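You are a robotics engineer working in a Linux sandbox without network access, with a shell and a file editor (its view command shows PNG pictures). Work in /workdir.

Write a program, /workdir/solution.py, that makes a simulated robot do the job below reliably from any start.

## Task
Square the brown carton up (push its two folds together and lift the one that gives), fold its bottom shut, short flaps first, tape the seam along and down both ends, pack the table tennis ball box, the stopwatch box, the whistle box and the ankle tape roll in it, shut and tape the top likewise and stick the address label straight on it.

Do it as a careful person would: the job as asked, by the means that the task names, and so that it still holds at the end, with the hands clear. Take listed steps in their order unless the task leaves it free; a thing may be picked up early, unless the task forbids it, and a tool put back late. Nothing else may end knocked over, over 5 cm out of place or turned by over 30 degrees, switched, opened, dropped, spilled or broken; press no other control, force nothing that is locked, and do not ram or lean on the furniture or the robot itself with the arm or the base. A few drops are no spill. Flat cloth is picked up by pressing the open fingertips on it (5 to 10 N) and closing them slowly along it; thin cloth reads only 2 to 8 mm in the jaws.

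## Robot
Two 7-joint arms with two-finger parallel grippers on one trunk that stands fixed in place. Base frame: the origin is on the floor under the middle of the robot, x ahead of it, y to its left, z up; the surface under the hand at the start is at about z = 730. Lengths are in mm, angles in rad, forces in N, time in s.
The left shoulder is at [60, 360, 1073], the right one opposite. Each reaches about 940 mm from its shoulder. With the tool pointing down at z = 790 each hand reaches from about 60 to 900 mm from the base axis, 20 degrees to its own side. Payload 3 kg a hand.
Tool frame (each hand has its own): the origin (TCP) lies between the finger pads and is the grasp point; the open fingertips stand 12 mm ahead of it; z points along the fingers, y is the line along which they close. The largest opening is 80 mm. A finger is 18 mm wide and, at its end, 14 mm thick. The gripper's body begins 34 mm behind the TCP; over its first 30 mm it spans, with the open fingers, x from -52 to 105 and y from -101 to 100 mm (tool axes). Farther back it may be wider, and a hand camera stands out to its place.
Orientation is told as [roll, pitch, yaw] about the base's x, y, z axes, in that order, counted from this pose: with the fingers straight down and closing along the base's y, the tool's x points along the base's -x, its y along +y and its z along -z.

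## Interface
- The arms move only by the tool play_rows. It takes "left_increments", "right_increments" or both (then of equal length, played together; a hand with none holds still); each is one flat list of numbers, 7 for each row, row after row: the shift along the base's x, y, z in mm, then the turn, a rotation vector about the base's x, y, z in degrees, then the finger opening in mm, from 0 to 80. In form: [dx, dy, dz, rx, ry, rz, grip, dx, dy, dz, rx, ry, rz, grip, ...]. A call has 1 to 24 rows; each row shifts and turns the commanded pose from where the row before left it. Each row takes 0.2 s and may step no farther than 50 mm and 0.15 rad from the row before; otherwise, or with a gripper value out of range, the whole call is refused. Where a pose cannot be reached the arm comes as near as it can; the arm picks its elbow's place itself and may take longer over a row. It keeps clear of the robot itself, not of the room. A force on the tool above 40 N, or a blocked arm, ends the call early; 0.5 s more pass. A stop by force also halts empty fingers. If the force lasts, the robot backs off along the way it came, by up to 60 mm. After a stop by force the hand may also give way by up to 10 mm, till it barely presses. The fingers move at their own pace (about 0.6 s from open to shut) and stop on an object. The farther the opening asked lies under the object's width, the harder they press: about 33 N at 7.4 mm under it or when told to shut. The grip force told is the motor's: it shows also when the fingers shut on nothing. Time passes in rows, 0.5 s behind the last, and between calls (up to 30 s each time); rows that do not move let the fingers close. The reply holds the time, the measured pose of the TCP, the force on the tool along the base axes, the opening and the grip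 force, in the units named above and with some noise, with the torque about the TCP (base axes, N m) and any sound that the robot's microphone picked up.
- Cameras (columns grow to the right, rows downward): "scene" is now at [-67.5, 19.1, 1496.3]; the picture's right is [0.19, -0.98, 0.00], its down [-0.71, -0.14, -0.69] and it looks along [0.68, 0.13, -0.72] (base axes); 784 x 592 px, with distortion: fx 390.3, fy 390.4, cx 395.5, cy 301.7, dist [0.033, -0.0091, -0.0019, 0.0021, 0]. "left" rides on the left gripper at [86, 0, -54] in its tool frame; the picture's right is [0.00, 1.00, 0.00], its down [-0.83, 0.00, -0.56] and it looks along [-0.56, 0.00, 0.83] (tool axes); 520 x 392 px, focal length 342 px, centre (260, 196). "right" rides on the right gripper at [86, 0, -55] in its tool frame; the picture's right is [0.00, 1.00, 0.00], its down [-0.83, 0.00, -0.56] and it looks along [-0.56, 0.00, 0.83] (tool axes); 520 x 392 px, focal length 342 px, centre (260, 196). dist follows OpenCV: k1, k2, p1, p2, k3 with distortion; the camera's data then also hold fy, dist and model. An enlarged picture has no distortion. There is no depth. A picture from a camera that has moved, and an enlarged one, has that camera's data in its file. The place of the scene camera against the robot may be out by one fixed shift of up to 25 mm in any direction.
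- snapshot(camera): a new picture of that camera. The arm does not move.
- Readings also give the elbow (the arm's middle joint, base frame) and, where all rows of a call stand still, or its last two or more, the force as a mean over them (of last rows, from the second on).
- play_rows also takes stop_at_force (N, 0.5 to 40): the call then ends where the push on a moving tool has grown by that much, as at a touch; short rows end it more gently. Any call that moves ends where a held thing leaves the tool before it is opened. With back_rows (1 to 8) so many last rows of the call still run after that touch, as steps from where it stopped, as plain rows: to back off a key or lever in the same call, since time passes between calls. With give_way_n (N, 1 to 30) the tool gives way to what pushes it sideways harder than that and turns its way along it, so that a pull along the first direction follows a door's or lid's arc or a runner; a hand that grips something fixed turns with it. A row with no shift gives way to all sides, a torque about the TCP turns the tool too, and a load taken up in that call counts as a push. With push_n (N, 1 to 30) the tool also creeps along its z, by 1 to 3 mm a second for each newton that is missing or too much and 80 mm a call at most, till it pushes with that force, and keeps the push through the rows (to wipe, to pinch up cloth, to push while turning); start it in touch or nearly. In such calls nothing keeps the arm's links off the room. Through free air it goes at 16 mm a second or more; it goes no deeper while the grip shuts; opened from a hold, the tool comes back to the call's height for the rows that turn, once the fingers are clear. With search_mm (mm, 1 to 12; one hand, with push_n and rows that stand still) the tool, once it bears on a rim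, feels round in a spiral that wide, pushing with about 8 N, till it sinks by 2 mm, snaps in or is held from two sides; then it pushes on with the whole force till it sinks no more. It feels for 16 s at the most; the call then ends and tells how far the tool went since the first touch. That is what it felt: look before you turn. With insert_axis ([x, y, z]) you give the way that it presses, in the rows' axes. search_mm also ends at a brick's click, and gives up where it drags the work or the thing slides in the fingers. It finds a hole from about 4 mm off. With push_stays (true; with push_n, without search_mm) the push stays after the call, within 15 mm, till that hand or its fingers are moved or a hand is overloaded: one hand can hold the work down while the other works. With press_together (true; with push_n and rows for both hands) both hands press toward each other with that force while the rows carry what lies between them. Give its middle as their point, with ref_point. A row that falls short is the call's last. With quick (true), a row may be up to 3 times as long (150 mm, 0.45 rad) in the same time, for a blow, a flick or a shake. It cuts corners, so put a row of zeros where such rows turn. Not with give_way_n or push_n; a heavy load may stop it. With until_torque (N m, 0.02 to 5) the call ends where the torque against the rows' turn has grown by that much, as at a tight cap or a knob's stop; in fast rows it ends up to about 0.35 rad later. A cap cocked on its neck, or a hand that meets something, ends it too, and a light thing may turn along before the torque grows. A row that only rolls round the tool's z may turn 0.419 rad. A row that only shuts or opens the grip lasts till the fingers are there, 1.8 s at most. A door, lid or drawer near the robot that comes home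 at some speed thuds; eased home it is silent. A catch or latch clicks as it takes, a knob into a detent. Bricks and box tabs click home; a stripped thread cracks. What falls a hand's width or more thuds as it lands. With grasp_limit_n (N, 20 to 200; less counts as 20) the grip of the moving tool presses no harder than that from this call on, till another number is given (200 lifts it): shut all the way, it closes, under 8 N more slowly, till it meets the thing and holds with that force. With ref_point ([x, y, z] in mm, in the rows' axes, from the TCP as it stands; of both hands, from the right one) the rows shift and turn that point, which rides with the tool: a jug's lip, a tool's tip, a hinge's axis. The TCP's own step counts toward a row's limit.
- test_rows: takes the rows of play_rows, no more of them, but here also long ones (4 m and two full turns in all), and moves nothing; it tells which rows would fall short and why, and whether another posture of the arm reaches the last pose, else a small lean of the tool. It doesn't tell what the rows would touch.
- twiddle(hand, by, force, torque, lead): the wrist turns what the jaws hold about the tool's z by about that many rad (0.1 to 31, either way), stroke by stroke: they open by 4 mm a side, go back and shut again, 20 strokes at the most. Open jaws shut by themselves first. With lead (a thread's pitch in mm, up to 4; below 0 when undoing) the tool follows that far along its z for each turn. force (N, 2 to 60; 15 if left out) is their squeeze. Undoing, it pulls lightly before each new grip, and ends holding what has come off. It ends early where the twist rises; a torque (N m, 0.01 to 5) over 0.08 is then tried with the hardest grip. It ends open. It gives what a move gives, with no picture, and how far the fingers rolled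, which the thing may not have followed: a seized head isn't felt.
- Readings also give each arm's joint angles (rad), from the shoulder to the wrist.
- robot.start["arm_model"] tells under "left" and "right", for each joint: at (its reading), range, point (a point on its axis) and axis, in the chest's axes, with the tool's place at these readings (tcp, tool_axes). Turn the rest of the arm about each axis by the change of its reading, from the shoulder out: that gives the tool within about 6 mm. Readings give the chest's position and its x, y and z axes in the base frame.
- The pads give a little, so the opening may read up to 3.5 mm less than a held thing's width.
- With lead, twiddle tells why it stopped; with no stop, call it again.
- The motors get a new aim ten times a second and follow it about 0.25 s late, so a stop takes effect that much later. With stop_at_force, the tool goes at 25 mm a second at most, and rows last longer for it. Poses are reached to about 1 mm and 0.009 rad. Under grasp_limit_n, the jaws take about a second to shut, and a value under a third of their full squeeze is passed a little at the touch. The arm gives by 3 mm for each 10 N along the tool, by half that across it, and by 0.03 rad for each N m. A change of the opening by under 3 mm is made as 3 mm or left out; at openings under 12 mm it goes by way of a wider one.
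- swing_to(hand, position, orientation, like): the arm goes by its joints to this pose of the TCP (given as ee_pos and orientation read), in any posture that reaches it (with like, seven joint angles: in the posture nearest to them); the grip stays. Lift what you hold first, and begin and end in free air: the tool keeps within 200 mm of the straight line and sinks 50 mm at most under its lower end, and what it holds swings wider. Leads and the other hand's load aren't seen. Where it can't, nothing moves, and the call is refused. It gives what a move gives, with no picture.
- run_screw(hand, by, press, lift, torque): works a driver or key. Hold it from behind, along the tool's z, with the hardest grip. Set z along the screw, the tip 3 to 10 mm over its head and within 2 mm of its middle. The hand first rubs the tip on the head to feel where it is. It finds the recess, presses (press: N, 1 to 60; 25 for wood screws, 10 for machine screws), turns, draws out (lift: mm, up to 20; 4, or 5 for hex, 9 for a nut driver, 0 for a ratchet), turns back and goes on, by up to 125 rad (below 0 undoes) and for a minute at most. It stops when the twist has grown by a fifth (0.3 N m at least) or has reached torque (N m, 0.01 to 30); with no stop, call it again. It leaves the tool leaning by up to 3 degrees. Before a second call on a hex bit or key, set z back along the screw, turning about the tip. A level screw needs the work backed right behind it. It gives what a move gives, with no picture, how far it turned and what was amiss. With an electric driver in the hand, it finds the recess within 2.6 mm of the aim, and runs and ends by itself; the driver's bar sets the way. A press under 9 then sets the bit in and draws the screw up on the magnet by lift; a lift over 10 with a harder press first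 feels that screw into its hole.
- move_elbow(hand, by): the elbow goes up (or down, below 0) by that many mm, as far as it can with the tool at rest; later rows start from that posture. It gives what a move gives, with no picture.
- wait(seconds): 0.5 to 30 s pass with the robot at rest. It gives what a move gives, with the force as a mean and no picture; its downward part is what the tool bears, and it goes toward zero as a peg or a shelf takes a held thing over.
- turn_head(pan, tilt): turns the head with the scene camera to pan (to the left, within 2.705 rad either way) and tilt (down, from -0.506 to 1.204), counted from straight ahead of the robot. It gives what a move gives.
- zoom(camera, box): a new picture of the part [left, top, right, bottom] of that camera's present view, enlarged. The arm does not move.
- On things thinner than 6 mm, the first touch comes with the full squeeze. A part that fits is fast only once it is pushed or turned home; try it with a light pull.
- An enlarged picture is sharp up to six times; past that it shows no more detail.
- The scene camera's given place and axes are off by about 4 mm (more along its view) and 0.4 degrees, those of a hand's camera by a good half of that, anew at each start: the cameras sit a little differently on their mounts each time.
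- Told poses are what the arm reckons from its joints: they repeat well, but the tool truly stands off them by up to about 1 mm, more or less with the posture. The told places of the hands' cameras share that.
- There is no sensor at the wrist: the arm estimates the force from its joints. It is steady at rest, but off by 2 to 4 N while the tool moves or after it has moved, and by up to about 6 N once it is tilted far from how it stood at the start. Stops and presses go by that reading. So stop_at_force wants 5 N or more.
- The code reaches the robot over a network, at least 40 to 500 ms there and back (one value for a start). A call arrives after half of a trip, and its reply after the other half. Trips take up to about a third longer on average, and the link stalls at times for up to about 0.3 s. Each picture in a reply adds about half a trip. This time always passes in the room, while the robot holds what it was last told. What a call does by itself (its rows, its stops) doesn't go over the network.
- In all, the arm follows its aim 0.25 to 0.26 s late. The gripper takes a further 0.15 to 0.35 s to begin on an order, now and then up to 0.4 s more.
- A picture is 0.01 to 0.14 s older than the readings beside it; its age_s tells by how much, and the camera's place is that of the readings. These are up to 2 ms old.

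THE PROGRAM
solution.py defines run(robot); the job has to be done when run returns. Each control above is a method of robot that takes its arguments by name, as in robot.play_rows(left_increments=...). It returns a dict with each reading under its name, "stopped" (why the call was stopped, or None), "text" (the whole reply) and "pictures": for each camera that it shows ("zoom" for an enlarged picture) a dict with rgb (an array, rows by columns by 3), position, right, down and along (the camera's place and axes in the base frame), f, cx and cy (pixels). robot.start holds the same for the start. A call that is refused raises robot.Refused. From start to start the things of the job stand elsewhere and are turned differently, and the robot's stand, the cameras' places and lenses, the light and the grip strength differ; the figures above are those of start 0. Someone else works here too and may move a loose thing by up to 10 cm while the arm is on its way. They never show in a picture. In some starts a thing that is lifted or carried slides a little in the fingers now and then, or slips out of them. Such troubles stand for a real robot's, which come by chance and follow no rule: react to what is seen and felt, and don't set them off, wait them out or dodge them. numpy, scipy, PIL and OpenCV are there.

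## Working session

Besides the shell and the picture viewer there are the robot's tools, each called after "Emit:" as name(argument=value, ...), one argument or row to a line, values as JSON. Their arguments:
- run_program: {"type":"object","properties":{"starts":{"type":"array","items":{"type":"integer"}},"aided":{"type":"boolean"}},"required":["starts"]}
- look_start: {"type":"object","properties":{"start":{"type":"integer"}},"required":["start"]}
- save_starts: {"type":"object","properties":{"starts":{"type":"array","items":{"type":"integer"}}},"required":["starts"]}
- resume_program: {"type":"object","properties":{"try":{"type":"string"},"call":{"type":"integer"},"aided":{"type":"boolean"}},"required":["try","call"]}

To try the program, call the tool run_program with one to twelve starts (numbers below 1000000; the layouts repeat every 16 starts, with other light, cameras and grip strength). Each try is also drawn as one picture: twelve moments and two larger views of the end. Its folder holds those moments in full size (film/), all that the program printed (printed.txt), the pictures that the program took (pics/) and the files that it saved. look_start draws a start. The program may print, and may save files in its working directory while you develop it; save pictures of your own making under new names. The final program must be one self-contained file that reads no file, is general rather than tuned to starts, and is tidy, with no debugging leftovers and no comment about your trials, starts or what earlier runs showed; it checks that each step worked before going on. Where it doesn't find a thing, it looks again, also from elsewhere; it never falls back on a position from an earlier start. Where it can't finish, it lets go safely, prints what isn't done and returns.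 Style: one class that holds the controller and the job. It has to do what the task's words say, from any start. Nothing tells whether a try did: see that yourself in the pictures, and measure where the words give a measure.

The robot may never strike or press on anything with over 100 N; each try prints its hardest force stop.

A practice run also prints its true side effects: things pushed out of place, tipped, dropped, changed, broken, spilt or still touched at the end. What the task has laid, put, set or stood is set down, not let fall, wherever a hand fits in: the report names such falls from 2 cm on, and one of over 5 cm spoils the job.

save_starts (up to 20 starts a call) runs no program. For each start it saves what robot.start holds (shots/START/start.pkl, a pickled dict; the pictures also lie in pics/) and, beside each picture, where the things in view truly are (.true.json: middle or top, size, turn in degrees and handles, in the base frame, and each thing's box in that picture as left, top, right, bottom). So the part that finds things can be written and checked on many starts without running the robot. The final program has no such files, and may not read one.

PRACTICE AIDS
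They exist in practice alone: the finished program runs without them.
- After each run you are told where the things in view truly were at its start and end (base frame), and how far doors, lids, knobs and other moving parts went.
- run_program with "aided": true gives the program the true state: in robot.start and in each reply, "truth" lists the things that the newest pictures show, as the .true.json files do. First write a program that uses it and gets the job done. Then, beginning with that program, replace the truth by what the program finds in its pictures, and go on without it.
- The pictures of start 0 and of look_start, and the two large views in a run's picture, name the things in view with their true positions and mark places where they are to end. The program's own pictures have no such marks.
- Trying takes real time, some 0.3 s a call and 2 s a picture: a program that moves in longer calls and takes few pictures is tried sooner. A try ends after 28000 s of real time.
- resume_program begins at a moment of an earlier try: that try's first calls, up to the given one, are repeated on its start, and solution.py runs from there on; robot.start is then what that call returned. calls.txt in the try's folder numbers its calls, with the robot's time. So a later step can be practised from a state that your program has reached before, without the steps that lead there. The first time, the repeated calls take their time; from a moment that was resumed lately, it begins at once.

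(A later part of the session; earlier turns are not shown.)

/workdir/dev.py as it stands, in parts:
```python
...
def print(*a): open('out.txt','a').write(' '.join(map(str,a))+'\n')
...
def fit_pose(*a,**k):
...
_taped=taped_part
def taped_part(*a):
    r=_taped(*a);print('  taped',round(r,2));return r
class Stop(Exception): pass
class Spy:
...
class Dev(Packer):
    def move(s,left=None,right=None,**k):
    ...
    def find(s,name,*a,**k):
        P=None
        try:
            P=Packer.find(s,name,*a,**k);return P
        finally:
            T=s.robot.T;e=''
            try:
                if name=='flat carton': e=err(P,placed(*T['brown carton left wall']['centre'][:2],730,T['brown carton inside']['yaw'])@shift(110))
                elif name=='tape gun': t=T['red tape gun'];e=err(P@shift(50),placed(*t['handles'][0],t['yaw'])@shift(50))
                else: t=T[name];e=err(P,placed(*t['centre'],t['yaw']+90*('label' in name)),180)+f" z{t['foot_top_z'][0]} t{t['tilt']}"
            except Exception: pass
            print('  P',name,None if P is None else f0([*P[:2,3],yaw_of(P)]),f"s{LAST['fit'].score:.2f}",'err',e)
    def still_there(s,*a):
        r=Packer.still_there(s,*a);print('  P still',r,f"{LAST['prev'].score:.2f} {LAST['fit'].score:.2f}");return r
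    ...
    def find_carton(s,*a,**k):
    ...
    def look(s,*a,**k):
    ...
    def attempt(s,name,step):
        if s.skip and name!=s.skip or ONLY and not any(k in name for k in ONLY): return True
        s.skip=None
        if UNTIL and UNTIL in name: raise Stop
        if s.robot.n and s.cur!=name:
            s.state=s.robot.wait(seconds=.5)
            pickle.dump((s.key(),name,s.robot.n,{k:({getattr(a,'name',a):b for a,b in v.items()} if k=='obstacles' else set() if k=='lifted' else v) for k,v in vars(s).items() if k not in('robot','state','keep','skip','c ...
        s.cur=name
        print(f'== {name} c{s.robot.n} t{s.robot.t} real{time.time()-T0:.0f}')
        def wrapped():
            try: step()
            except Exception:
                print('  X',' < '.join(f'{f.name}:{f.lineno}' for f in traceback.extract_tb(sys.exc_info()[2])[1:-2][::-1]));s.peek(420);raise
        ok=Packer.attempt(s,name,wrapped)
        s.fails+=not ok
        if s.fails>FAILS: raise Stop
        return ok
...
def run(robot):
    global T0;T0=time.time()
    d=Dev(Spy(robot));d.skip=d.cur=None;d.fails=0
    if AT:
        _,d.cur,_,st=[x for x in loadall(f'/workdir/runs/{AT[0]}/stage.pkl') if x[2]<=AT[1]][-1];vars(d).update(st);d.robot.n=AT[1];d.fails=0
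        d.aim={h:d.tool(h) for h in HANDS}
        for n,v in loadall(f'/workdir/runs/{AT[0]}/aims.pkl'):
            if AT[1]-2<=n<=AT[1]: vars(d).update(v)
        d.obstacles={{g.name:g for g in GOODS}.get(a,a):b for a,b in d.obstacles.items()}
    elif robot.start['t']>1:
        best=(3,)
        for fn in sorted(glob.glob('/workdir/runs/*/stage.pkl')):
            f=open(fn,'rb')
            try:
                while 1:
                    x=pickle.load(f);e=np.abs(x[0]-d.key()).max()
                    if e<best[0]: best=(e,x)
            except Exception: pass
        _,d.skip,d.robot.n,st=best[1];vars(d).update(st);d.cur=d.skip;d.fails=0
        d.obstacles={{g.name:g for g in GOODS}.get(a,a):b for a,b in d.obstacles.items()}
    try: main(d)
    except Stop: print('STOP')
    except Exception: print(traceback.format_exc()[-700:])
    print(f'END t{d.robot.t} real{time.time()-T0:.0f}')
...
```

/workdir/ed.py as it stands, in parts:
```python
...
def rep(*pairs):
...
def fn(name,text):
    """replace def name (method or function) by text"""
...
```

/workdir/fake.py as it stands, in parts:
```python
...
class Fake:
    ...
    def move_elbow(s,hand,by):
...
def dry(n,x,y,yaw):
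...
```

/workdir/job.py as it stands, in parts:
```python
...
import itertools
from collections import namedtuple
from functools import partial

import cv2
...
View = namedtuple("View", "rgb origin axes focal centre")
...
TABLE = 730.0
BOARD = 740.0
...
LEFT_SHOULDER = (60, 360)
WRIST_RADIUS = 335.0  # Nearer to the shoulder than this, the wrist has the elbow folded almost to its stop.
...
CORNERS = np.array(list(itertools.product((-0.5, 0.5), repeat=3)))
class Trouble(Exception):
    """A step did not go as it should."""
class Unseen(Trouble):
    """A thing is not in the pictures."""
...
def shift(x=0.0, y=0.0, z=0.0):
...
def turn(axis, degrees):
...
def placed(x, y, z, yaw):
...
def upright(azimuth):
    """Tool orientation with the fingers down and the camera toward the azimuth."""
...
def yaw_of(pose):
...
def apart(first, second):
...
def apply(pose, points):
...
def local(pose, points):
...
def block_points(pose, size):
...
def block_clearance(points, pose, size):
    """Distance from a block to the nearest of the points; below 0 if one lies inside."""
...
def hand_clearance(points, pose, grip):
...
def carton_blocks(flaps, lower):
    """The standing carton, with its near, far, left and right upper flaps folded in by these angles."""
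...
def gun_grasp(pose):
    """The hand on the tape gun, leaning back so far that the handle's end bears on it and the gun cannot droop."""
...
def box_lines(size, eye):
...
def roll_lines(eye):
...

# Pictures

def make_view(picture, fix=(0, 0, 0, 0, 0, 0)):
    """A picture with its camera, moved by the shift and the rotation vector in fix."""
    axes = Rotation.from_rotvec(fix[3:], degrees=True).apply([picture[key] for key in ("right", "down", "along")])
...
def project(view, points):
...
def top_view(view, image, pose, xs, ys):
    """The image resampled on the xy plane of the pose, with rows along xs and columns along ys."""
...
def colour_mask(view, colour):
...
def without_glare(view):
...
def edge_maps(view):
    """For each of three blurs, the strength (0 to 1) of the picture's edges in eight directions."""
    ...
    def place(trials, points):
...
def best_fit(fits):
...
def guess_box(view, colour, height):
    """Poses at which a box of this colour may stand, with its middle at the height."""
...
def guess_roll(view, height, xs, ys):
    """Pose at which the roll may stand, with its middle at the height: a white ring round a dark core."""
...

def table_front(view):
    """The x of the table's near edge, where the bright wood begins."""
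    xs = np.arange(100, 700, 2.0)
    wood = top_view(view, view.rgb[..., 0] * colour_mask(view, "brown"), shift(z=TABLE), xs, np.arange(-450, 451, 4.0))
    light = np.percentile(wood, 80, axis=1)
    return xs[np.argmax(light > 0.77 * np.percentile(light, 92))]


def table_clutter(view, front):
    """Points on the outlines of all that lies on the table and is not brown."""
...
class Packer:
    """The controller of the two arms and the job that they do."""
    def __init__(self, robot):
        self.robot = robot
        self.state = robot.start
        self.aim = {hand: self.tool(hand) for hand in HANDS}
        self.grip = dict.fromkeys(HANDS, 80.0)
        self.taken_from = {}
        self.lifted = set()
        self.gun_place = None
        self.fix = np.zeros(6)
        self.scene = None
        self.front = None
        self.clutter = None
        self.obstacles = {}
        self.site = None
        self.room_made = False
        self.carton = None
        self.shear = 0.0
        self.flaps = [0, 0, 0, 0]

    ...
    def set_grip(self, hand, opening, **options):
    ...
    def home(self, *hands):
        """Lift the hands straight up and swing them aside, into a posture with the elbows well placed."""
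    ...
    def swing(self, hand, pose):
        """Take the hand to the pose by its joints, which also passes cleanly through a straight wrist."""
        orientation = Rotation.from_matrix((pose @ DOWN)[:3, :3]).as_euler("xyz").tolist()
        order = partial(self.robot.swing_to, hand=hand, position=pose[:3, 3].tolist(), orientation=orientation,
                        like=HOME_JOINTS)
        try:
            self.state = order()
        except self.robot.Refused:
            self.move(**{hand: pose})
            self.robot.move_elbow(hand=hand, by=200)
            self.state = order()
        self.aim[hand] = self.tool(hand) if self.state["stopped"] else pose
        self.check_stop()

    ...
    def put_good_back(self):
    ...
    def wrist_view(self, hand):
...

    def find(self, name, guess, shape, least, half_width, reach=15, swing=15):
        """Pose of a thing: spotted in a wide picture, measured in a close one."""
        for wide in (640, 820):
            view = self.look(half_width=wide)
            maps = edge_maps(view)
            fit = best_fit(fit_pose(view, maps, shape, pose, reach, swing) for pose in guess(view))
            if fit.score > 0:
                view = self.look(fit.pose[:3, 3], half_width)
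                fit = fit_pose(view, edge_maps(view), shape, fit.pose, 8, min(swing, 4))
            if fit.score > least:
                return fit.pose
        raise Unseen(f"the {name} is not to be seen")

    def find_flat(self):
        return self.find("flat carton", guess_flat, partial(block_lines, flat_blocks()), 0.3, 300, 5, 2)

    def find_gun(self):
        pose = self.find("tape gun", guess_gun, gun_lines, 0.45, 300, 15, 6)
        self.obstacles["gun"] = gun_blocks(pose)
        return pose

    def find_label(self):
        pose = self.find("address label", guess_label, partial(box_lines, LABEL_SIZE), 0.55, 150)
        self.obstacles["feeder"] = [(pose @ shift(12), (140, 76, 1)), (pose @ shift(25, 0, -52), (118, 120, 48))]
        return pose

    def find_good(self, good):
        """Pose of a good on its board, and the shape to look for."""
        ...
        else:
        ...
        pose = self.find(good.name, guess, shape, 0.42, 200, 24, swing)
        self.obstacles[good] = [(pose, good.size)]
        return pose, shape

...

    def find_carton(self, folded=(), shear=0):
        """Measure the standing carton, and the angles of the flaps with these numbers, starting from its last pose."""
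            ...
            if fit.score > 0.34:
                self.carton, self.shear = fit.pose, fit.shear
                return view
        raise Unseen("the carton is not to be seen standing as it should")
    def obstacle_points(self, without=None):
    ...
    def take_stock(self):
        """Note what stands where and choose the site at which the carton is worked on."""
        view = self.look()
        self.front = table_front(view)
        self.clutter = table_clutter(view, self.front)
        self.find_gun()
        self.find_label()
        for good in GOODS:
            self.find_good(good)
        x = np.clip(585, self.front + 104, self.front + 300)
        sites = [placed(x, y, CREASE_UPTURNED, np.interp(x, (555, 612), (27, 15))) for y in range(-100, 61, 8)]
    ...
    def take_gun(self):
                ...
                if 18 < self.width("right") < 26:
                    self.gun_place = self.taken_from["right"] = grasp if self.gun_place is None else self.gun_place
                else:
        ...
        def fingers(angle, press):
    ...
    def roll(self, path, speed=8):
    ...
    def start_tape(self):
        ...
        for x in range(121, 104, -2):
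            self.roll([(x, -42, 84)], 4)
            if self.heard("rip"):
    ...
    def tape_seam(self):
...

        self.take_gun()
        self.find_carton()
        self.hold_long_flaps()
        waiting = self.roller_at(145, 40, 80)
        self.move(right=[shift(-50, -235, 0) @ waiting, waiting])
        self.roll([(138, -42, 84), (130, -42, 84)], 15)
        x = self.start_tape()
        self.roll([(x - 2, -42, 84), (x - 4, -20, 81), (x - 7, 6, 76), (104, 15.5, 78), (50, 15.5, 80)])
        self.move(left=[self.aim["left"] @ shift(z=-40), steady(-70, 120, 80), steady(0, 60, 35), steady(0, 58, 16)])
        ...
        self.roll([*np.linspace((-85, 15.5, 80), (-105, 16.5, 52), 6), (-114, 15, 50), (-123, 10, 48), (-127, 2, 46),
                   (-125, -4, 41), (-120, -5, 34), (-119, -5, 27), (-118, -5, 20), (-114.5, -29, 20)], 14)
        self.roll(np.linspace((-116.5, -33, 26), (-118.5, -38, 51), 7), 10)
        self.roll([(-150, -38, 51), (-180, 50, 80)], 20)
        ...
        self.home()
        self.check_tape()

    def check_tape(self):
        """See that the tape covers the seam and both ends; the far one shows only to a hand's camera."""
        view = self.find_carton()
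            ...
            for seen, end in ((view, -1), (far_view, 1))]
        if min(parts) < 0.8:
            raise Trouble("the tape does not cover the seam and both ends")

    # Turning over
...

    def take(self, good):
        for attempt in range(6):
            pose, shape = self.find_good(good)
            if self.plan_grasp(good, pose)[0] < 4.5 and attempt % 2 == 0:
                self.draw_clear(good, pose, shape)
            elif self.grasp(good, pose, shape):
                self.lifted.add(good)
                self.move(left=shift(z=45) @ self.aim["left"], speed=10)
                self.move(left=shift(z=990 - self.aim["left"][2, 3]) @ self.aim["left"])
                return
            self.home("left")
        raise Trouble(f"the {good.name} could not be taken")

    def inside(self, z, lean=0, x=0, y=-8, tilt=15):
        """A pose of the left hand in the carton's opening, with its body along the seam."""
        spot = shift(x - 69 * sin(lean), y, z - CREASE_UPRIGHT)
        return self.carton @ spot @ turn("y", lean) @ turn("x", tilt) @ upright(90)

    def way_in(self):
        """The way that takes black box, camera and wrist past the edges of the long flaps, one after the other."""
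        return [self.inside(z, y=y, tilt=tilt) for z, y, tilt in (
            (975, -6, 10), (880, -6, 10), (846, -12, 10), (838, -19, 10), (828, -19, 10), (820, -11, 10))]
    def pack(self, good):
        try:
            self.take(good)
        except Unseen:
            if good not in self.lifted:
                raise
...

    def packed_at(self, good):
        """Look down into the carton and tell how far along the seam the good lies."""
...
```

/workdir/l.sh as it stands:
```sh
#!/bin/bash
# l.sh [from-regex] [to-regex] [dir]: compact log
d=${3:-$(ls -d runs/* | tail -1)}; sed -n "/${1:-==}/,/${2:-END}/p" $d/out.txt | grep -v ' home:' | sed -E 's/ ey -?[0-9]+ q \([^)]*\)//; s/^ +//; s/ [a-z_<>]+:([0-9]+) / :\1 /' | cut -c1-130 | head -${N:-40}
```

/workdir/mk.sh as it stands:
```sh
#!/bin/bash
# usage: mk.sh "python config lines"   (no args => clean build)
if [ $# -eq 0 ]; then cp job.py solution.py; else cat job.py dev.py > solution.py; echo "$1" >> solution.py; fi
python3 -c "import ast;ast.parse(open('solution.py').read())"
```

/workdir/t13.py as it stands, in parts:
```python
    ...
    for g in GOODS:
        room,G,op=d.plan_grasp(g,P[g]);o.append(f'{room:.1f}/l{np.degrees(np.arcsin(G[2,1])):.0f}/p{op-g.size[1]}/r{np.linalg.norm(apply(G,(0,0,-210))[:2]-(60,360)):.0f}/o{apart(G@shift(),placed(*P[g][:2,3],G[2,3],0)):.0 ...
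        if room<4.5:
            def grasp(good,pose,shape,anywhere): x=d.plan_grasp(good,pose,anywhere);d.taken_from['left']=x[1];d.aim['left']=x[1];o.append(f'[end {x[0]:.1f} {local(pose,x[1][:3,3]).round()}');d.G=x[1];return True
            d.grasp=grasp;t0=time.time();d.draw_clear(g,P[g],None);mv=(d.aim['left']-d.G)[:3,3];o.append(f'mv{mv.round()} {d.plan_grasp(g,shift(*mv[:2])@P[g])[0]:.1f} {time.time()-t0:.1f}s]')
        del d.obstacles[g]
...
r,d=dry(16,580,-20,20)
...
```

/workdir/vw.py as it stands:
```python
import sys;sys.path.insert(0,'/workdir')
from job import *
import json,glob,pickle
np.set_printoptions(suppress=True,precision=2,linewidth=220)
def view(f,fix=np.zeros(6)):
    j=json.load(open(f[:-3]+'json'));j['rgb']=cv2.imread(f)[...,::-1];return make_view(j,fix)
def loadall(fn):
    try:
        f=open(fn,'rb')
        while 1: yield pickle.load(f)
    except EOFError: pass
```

View /workdir/v/m.png

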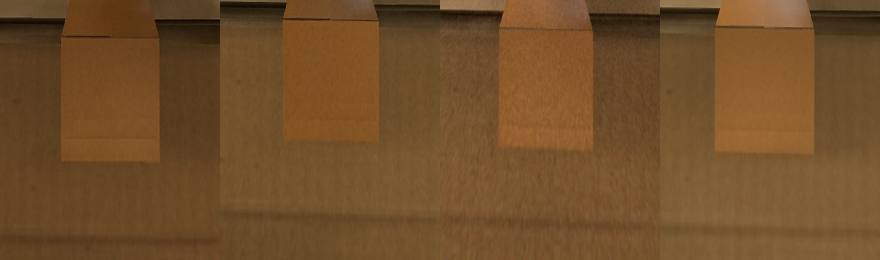

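```bash
cd /workdir && python3 - <<'EOF'
from ed import *
rep('from collections import namedtuple\n','from collections import namedtuple\nfrom contextlib import suppress\n',
'''            self.robot.move_elbow(hand=hand, by=200)
            self.state = order()
''','''            self.robot.move_elbow(hand=hand, by=200)
            with suppress(self.robot.Refused):
                self.state = order()
''',
'''        self.gun_place = None
''','''        self.first_place = {}
''',
'''self.gun_place = self.taken_from["right"] = grasp if self.gun_place is None else self.gun_place''',
'''self.taken_from["right"] = gun_grasp(self.first_place["tape gun"])''',
'''        self.front = None
''','''        self.overview = None
        self.front = None
''',
'''        view = self.look()
        self.front = table_front(view)
        self.clutter = table_clutter(view, self.front)
        self.find_gun()
        self.find_label()
        for good in GOODS:
            self.find_good(good)
''','''        self.overview = self.look()
        self.front = table_front(self.overview)
        self.clutter = table_clutter(self.overview, self.front)
        self.first_place = {"tape gun": self.find_gun(), **{good.name: self.find_good(good)[1] for good in GOODS}}
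        self.find_label()
''',
'self.obstacles["gun"]','self.obstacles["tape gun"]',
'''def taped_part(''','''def bare_wood(view, pose):
    """Whether the picture shows the table, rather than a board or a good, at the place of the pose."""
    span = np.arange(-20, 21, 4.0)
    wood = colour_mask(view, "brown") * (1 - colour_mask(view, "yellow"))
    return top_view(view, wood, shift(*pose[:2, 3], BOARD), span, span).mean() > 0.6


def taped_part(''',
'''

# Pictures
''','''

def good_lines(good, eye):
    return roll_lines(eye) if good.colour == "white" else box_lines(good.size, eye)


def toppled(good):
    """The box as it would lie on a long side."""
    length, width, height = good.size
    return good._replace(size=(length, height, width), height=good.height + width - height)


# Pictures
''',
'self.roll([(x, -42, 84)], 4)','self.roll([(x, -40, 84)], 4)','[(138, -42, 84), (130, -42, 84)]','[(138, -40, 84), (130, -40, 84)]','(x - 2, -42, 84)','(x - 2, -40, 84)',
'(-114.5, -29, 20)','(-114.5, -25, 20)','(-116.5, -33, 26), (-118.5, -38, 51)','(-116.5, -28, 26), (-118.5, -34, 51)',
'''        self.take_gun()
        self.find_carton()
''','''        if min(self.flaps) == 90 and self.taped():
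            return
        self.take_gun()
        self.find_carton()
''','''        self.check_tape()

    def check_tape(self):
        """See that the tape''','''        if not self.taped():
            raise Trouble("the tape does not cover the seam and both ends")

    def taped(self):
        """Whether the tape''','''        if min(parts) < 0.8:
            raise Trouble("the tape does not cover the seam and both ends")
''','''        return min(parts) > 0.8
''',
'if good not in self.lifted:','if good.name not in self.lifted:','            self.take(good)\n','            good = self.take(good)\n',
'self.obstacles[good]\n','self.obstacles[good.name]\n',
'''                self.carton, self.shear = fit.pose, fit.shear
''','''                self.carton, self.shear = fit.pose, fit.shear
''')
fn('find','''
    def find(self, name, guess, shape, least, half_width, reach=15, swing=15):
        """The fit of a thing: spotted in a wide picture, measured in a close one."""
        for wide in (640, 820):
            view = self.look(half_width=wide)
            maps = edge_maps(view)
            fit = best_fit(fit_pose(view, maps, shape, pose, reach, swing) for pose in guess(view))
            if fit.score > 0:
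                view = self.look(fit.pose[:3, 3], half_width)
                fit = fit_pose(view, edge_maps(view), shape, fit.pose, 8, min(swing, 4))
            if fit.score > least:
                return fit
        raise Unseen(f"the {name} is not to be seen")
''')
rep('0.3, 300, 5, 2)','0.3, 300, 5, 2).pose','0.45, 300, 15, 6)','0.45, 300, 15, 6).pose','0.55, 150)','0.55, 150).pose')
fn('find_good','''
    def fit_good(self, good, level):
        height = level + good.size[2] / 2
        if good.colour == "white":
            area = np.arange(self.front - 30, self.front + 480, 2.0), np.arange(-500, 660, 2.0)
            guess, swing = lambda view: guess_roll(view, height, *area), 0
        else:
            guess, swing = lambda view: guess_box(view, good.colour, height), 15
        return self.find(good.name, guess, partial(good_lines, good), 0.42, 200, 24, swing)

    def find_good(self, good):
        """The good as it lies, and its pose; one that has slipped out may have toppled or left its board."""
        fits = {}
        for lying in {good, toppled(good)} if good.name in self.lifted and good.colour != "white" else [good]:
            with suppress(Unseen):
                fits[lying] = self.fit_good(lying, BOARD)
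        if not fits:
            raise Unseen(f"the {good.name} is not to be seen")
        good = max(fits, key=lambda lying: fits[lying].score)
        pose = (self.fit_good(good, TABLE) if bare_wood(self.overview, fits[good].pose) else fits[good]).pose
        self.obstacles[good.name] = [(pose, good.size)]
        return good, pose
''')
fn('still_there','''
    def still_there(self, good, pose):
        """Whether the left hand's camera sees the good at the pose rather than beside it."""
        view = self.wrist_view("left")
        maps = edge_maps(view)
        fit = best_fit(fit_pose(view, maps, partial(good_lines, good), pose, reach, 0) for reach in (6, 45))
        return fit.score > 0.3 and apart(fit.pose, pose) < 9
''')
fn('plan_grasp','''
    def neighbours(self, good):
        """Points on all that stands up round a good, the open carton too."""
        points = np.concatenate([self.obstacle_points(without=good.name)] + [
            block_points(self.carton @ pose, size) for pose, size in carton_blocks(self.flaps, 90)])
        return points[points[:, 2] > BOARD]

    @staticmethod
    def plan_grasp(good, pose, points, anywhere=False, leans=(0, -5, 5, -10, 10, 15, 20)):
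        """The grasp from above that keeps the hand clearest of the points, as (room, pose, opening).

        Unless it may be anywhere on the good, it is one with which the good fits into the carton.
        """
        azimuths, half = [(yaw_of(pose) - 40) % 180 + 40], good.size[0] / 2
        offsets = [offset for offset in range(-55, 56, 5)
                   if abs(offset) <= half - 12 and (anywhere or abs(offset + 10) + half < 66)]
        if good.colour == "white":
            azimuths, offsets = range(70, 191, 15), [0]
        tilts = (15, -5, -25) if anywhere else (15,)
        choices = []
        for azimuth, offset, lean, tilt, play in itertools.product(azimuths, offsets, leans, tilts, (26, 20, 14)):
            top = placed(*pose[:3, 3], azimuth - 90) @ shift(0, offset, good.size[2] / 2 - 3)
            grasp = top @ turn("y", lean) @ turn("x", tilt) @ upright(90), good.size[1] + play
            room = min(hand_clearance(points, *grasp), 7)
            cramp = max(WRIST_RADIUS - np.linalg.norm(apply(grasp[0], (0, 0, -210))[:2] - LEFT_SHOULDER), 0)
            worth = room + 0.1 * (play - abs(lean)) + 0.01 * (tilt - abs(offset)) - 0.015 * cramp ** 2
            choices.append((worth, (room, *grasp)))
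        return max(choices, key=lambda choice: choice[0])[1]
''')
fn('grasp','''
    def grasp(self, good, pose, anywhere, sure):
        """Close the left hand on a good; unless its pose is sure, look first. Returns whether the hand holds it."""
        _, grasp, opening = self.plan_grasp(good, pose, self.neighbours(good), anywhere)
        self.move(left=(shift(z=190) @ grasp, opening))
        self.move(left=shift(z=32) @ grasp, speed=15)
        if sure or self.still_there(good, pose):
            self.move(left=grasp, speed=4, stop_at_force=9)
        if apart(self.aim["left"], grasp) < 6:
            self.set_grip("left", 0, grasp_limit_n=20)
            if abs(self.width("left") - good.size[1] + 1) < 4.5:
                self.taken_from["left"] = grasp
                self.lifted.add(good.name)
                return True
            self.set_grip("left", opening)
        return False
''')
fn('draw_clear','''
    def free_place(self, good, pose):
        """A place on the board, where a good stood at first, with room round the good for the fingers."""
        points = self.neighbours(good)
        places = [placed(*self.first_place[other.name][:2, 3], BOARD + good.size[2] / 2, yaw_of(pose)) @ shift(x, y)
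                  for other in GOODS for x in np.linspace(-0.45, 0.45, 9) * good.size[0] for y in range(-12, 13, 6)]

        def worth(place):
            room = block_clearance(points, place, good.size)
            if room > 0:
                room = min(room, self.plan_grasp(good, place, points, leans=[0])[0])
            return room - 0.01 * apart(place, pose)

        return max(places, key=worth)
''')
fn('take','''
    def take(self, good):
        """Lift a good; one that is hemmed in is first set down at a free place. Returns the good as it is held."""
        last = np.eye(4)
        for attempt in range(6):
            for other in GOODS[GOODS.index(good) + 1:]:
                with suppress(Unseen):
                    self.find_good(other)
            lying, pose = self.find_good(good)
            hemmed_in = self.plan_grasp(lying, pose, self.neighbours(good))[0] < 4.5 and attempt % 3 < 2
            if self.grasp(lying, pose, anywhere=hemmed_in, sure=apart(pose, last) < 4):
                self.move(left=shift(z=45) @ self.aim["left"], speed=10)
                if not hemmed_in:
                    self.move(left=shift(z=990 - self.aim["left"][2, 3]) @ self.aim["left"])
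                    return lying
                self.taken_from["left"] = self.free_place(lying, pose) @ np.linalg.inv(pose) @ self.taken_from["left"]
                self.put_good_back()
            self.home("left")
            last = pose
        raise Trouble(f"the {good.name} could not be taken")
''')
s=open('dev.py').read().replace("P=Packer.find(s,name,*a,**k);return P","F=Packer.find(s,name,*a,**k);P=F.pose;return F")
s=s.replace("        d.obstacles={{g.name:g for g in GOODS}.get(a,a):b for a,b in d.obstacles.items()}\n","        d.overview=d.overview and View(*d.overview)\n")
s=s.replace("({getattr(a,'name',a):b for a,b in v.items()} if k=='obstacles' else set() if k=='lifted' else v)","(tuple(v) if k=='overview' else v)")
open('dev.py','w').write(s)
EOF
cat t13.py | head -30
```

```text
from fake import *
import time
for n,T in TT.items():
    r,d=dry(n,580,-20,20);d.clutter=np.zeros((0,3));P={}
    for g in GOODS: t=T[g.name];P[g]=placed(*t['centre'],t['yaw']);d.obstacles[g]=[(P[g],g.size)]
    p=d.label;d.obstacles["feeder"] = [(p @ shift(12), (140, 76, 1)), (p @ shift(25, 0, -52), (118, 120, 48))]
    o=[]
    for g in GOODS:
        room,G,op=d.plan_grasp(g,P[g]);o.append(f'{room:.1f}/l{np.degrees(np.arcsin(G[2,1])):.0f}/p{op-g.size[1]}/r{np.linalg.norm(apply(G,(0,0,-210))[:2]-(60,360)):.0f}/o{apart(G@shift(),placed(*P[g][:2,3],G[2,3],0)):.0f}')
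        if room<4.5:
            def grasp(good,pose,shape,anywhere): x=d.plan_grasp(good,pose,anywhere);d.taken_from['left']=x[1];d.aim['left']=x[1];o.append(f'[end {x[0]:.1f} {local(pose,x[1][:3,3]).round()}');d.G=x[1];return True
            d.grasp=grasp;t0=time.time();d.draw_clear(g,P[g],None);mv=(d.aim['left']-d.G)[:3,3];o.append(f'mv{mv.round()} {d.plan_grasp(g,shift(*mv[:2])@P[g])[0]:.1f} {time.time()-t0:.1f}s]')
        del d.obstacles[g]
    print(n,*o)
r,d=dry(16,580,-20,20)
for p,_ in d.diamond_hold(placed(560,0,730,-90),shift(570,0,730),90,0,25): print(p[:3,2].round(2),p[:3,3].round())
```

```bash
cd /workdir && for n in 35 37; do N=7 ./l.sh "== pack the table" "c171" runs/066_start$n | grep -E "P |~"; done; cat > t16.py <<'EOF'
from vw import *
from job import *
import glob,re
ims=[]
for n,k,P in((35,2,(614,327,94)),(37,2,(633,260,90)),(32,2,(529,423,3)),(32,6,(529,423,3))):
    v=view(sorted(glob.glob(f'runs/066_start{n}/pics/*left.png'))[k]);pose=placed(*P[:2],761,P[2]);m=edge_maps(v)
    im=v.rgb.copy()
    for reach,col in((6,(255,0,0)),(45,(0,255,0))):
        f=fit_pose(v,m,partial(good_lines,GOODS[0]),pose,reach,0);print(n,reach,round(f.score,2),local(pose,f.pose[:3,3]).round(1))
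        for p in project(v,apply(f.pose,good_lines(GOODS[0],local(pose,v.origin))[:,0])): cv2.circle(im,tuple(map(int,np.clip(p,-999,999))),2,col,-1)
    ims.append(im)
cv2.imwrite('v/m.png',cv2.resize(np.hstack(ims),None,fx=.7,fy=.7)[...,::-1])
EOF
python3 t16.py
```

```text
P table tennis ball box (615,328,94) s0.75 err (-1.4,0.7,-0.3) z740.0 t0
~ c168 table tennis ball box moved (-16,-45,0) t 0
P still True 0.46 0.46
P table tennis ball box (634,261,90) s0.76 err (-1.0,1.5,-0.2) z740.0 t0
~ c168 table tennis ball box moved (-7,29,0) t 0
P still True 0.58 0.58
35 6 0.44 [8.1 2.7 0. ]
35 45 0.44 [8.1 2.7 0. ]
37 6 0.58 [6.6 3.  0. ]
37 45 0.58 [6.6 3.  0. ]
32 6 0.56 [3.3 0.7 0. ]
32 45 0.48 [-11.9   0.6   0. ]
32 6 0.51 [-10.8   0.8   0. ]
32 45 0.52 [-15.1   0.8   0. ]
```

View /workdir/v/m.png

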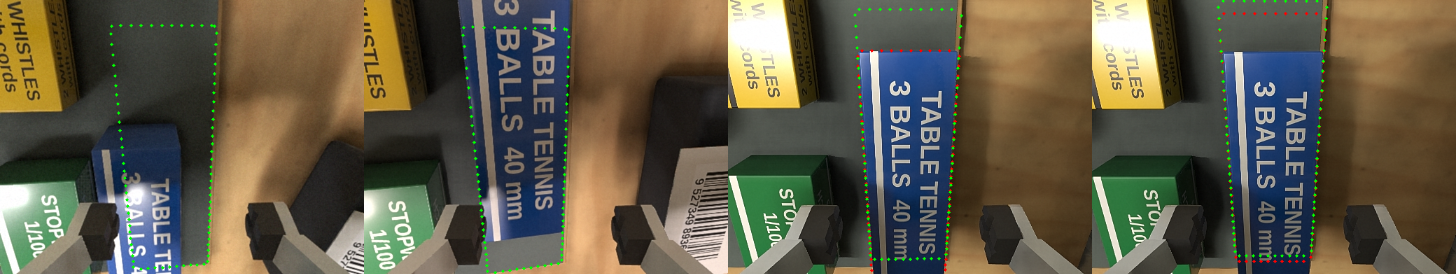

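```bash
cd /workdir && python3 - <<'EOF'
from ed import *
import re
s=open('job.py').read()
a=s.index('    def still_there');b=s.index('    def find_carton');open('job.py','w').write(s[:a]+s[b:])
rep('self.still_there(good, pose)','seen_off(self.wrist_view("left"), good, pose) < 9',
'def table_front(','''def seen_off(view, good, pose):
    """How far from the pose a close picture shows a good."""
    span = np.arange(-110, 111, 2.0)
    if good.colour == "white":
        return apart(guess_roll(view, pose[2, 3], pose[0, 3] + span, pose[1, 3] + span)[0], pose)
    seen = cv2.morphologyEx(colour_mask(without_glare(view), good.colour), cv2.MORPH_OPEN, np.ones((7, 7)))
    outline = cv2.convexHull(project(view, apply(pose, CORNERS * good.size)).astype(np.int32))
    top = pose @ shift(z=good.size[2] / 2)
    patches = [np.argwhere(top_view(view, mask, top, span, span[30:-30]))
               for mask in (seen, cv2.fillConvexPoly(0 * seen, outline, 1))]
    if len(patches[0]) < len(patches[1]) / 10:
        return np.inf
    return np.linalg.norm(np.subtract(*(np.percentile(patch, (1, 99), axis=0).sum(0) for patch in patches)))


def table_front(''')
s=open('dev.py').read()
a=s.index('    def still_there');b=s.index('    def packed_at');s=s[:a]+s[b:]
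s=s.replace("class Stop","_off=seen_off\ndef seen_off(*a):\n    r=_off(*a);print('  P still',r<9,round(r,1));return r\nclass Stop")
open('dev.py','w').write(s)
EOF
cat > t16.py <<'EOF'
from vw import *
from job import *
import glob,re,sys
for d in sorted(glob.glob('runs/'+sys.argv[1])):
    try: L=open(d+'/out.txt').read().split('\n')
    except: continue
    V=[(f,v) for f in sorted(glob.glob(d+'/pics/*left.png')) for v in [view(f)] if v.origin[1]>170 and v.origin[2]<900]
    o=[];mv=''
    for l in L:
        for g in GOODS:
            m=re.match(rf'  P {g.name} \((\S+),(\S+),(\S+)\) s',l)
            if m: G=g;P=placed(float(m[1]),float(m[2]),740+g.size[2]/2,float(m[3]));mv=''
        if l.startswith('  ~') and 'G' in dir() and G.name in l: mv='M'
        if 'P still' in l and len(o)<len(V): o.append(f'{G.colour[0]}{mv}{seen_off(V[len(o)][1],G,P):.0f}')
    if o: print(d[5:],*o[:9])
EOF
python3 t16.py "06[0-6]_*"; python3 t16.py "05[5-9]_*"
```

```text
061_start20 b5 g7 y6 w6
061_start25 b4 b2 g6 g6 yM38 y6 w3
061_start31 b1 g4 y2 w2
064_start25 g5
065_start25 g4
066_start32 b2 b2 b2 b2 b3 gM38 g2 y1 w2
066_start33 b1 b1 b1 b1 b0 b1 b0 b0 b1
066_start34 b0 g1 y0 w2
066_start35 bM25 b2 b1 b4 g3 y2 w2
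066_start37 bM21 b3 g6 y3 w2
066_start38 b1 g3 g9 g8 g9 g10 g9 g9 g10
066_start39 b4 g5 y4 y4 y4 y4 y3 y4 y4
055_start22 b2
058_start25 bM22 b4 g6 y4 w2
058_start28 b2 b2 g1 y0 w4
059_start22 bM26 b3 b4 b3 b3 b4 g3 y4
059_start25 b5 b4 g7 y5
059_start31 b1 g4 y3
```

```bash
cd /workdir && sed -i 's/good, pose) < 9/good, pose) < 12/' job.py && sed -i 's/r<9,/r<12,/' dev.py && cat > t13.py <<'EOF'
from fake import *
import time
def show(d,g,P,o):
    t0=time.time();room,G,op=d.plan_grasp(g,P,d.neighbours(g));o.append(f'{room:.0f}')
    if room<4.5:
        x=d.plan_grasp(g,P,d.neighbours(g),True);F=d.free_place(g,P)
        o.append(f'[any {x[0]:.1f} mv{(F-P)[:2,3].round()} {d.plan_grasp(g,F,d.neighbours(g))[0]:.1f} {time.time()-t0:.1f}s]')
for n,T in TT.items():
    r,d=dry(n,580,-20,20);d.clutter=np.zeros((0,3));P={};d.carton=placed(585,-20-24*(n in(21,25,28)),829,21)
    for g in GOODS: t=T[g.name];P[g]=d.first_place[g.name]=placed(*t['centre'],t['yaw']);d.obstacles[g.name]=[(P[g],g.size)]
    p=d.label;d.obstacles["feeder"] = [(p @ shift(12), (140, 76, 1)), (p @ shift(25, 0, -52), (118, 120, 48))]
    o=[]
    for g in GOODS:
        show(d,g,P[g],o)
        if n==22 and g.colour=='green':
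            for y in(177,140,110): show(d,g,placed(563,y,745,-89),o)
        del d.obstacles[g.name]
    print(n,*o,end='; ')
EOF
python3 t13.py
```

```text
16 7 7 7 7; 17 7 7 7 7; 18 7 7 7 7; 19 7 7 7 7; 20 6 7 6 7; 21 7 7 7 7; 22 7 7 7 -2 [any 7.0 mv[ -9. 134.] 7.0 2.3s] -22 [any 7.0 mv[ -9. 164.] 7.0 2.4s] 7 7; 23 7 7 7 7; 24 7 7 7 7; 25 -1 [any 7.0 mv[ 1. 42.] 6.9 1.3s] 7 7 7; 26 7 7 7 7; 27 7 7 7 7; 28 1 [any 7.0 mv[  0. -42.] 7.0 1.2s] 7 7 7; 29 6 7 7 7; 30 7 7 7 7; 31 7 7 7 7; 
```

```bash
cd /workdir && ./mk.sh "FAILS=4"
```

```text
(no output)
```

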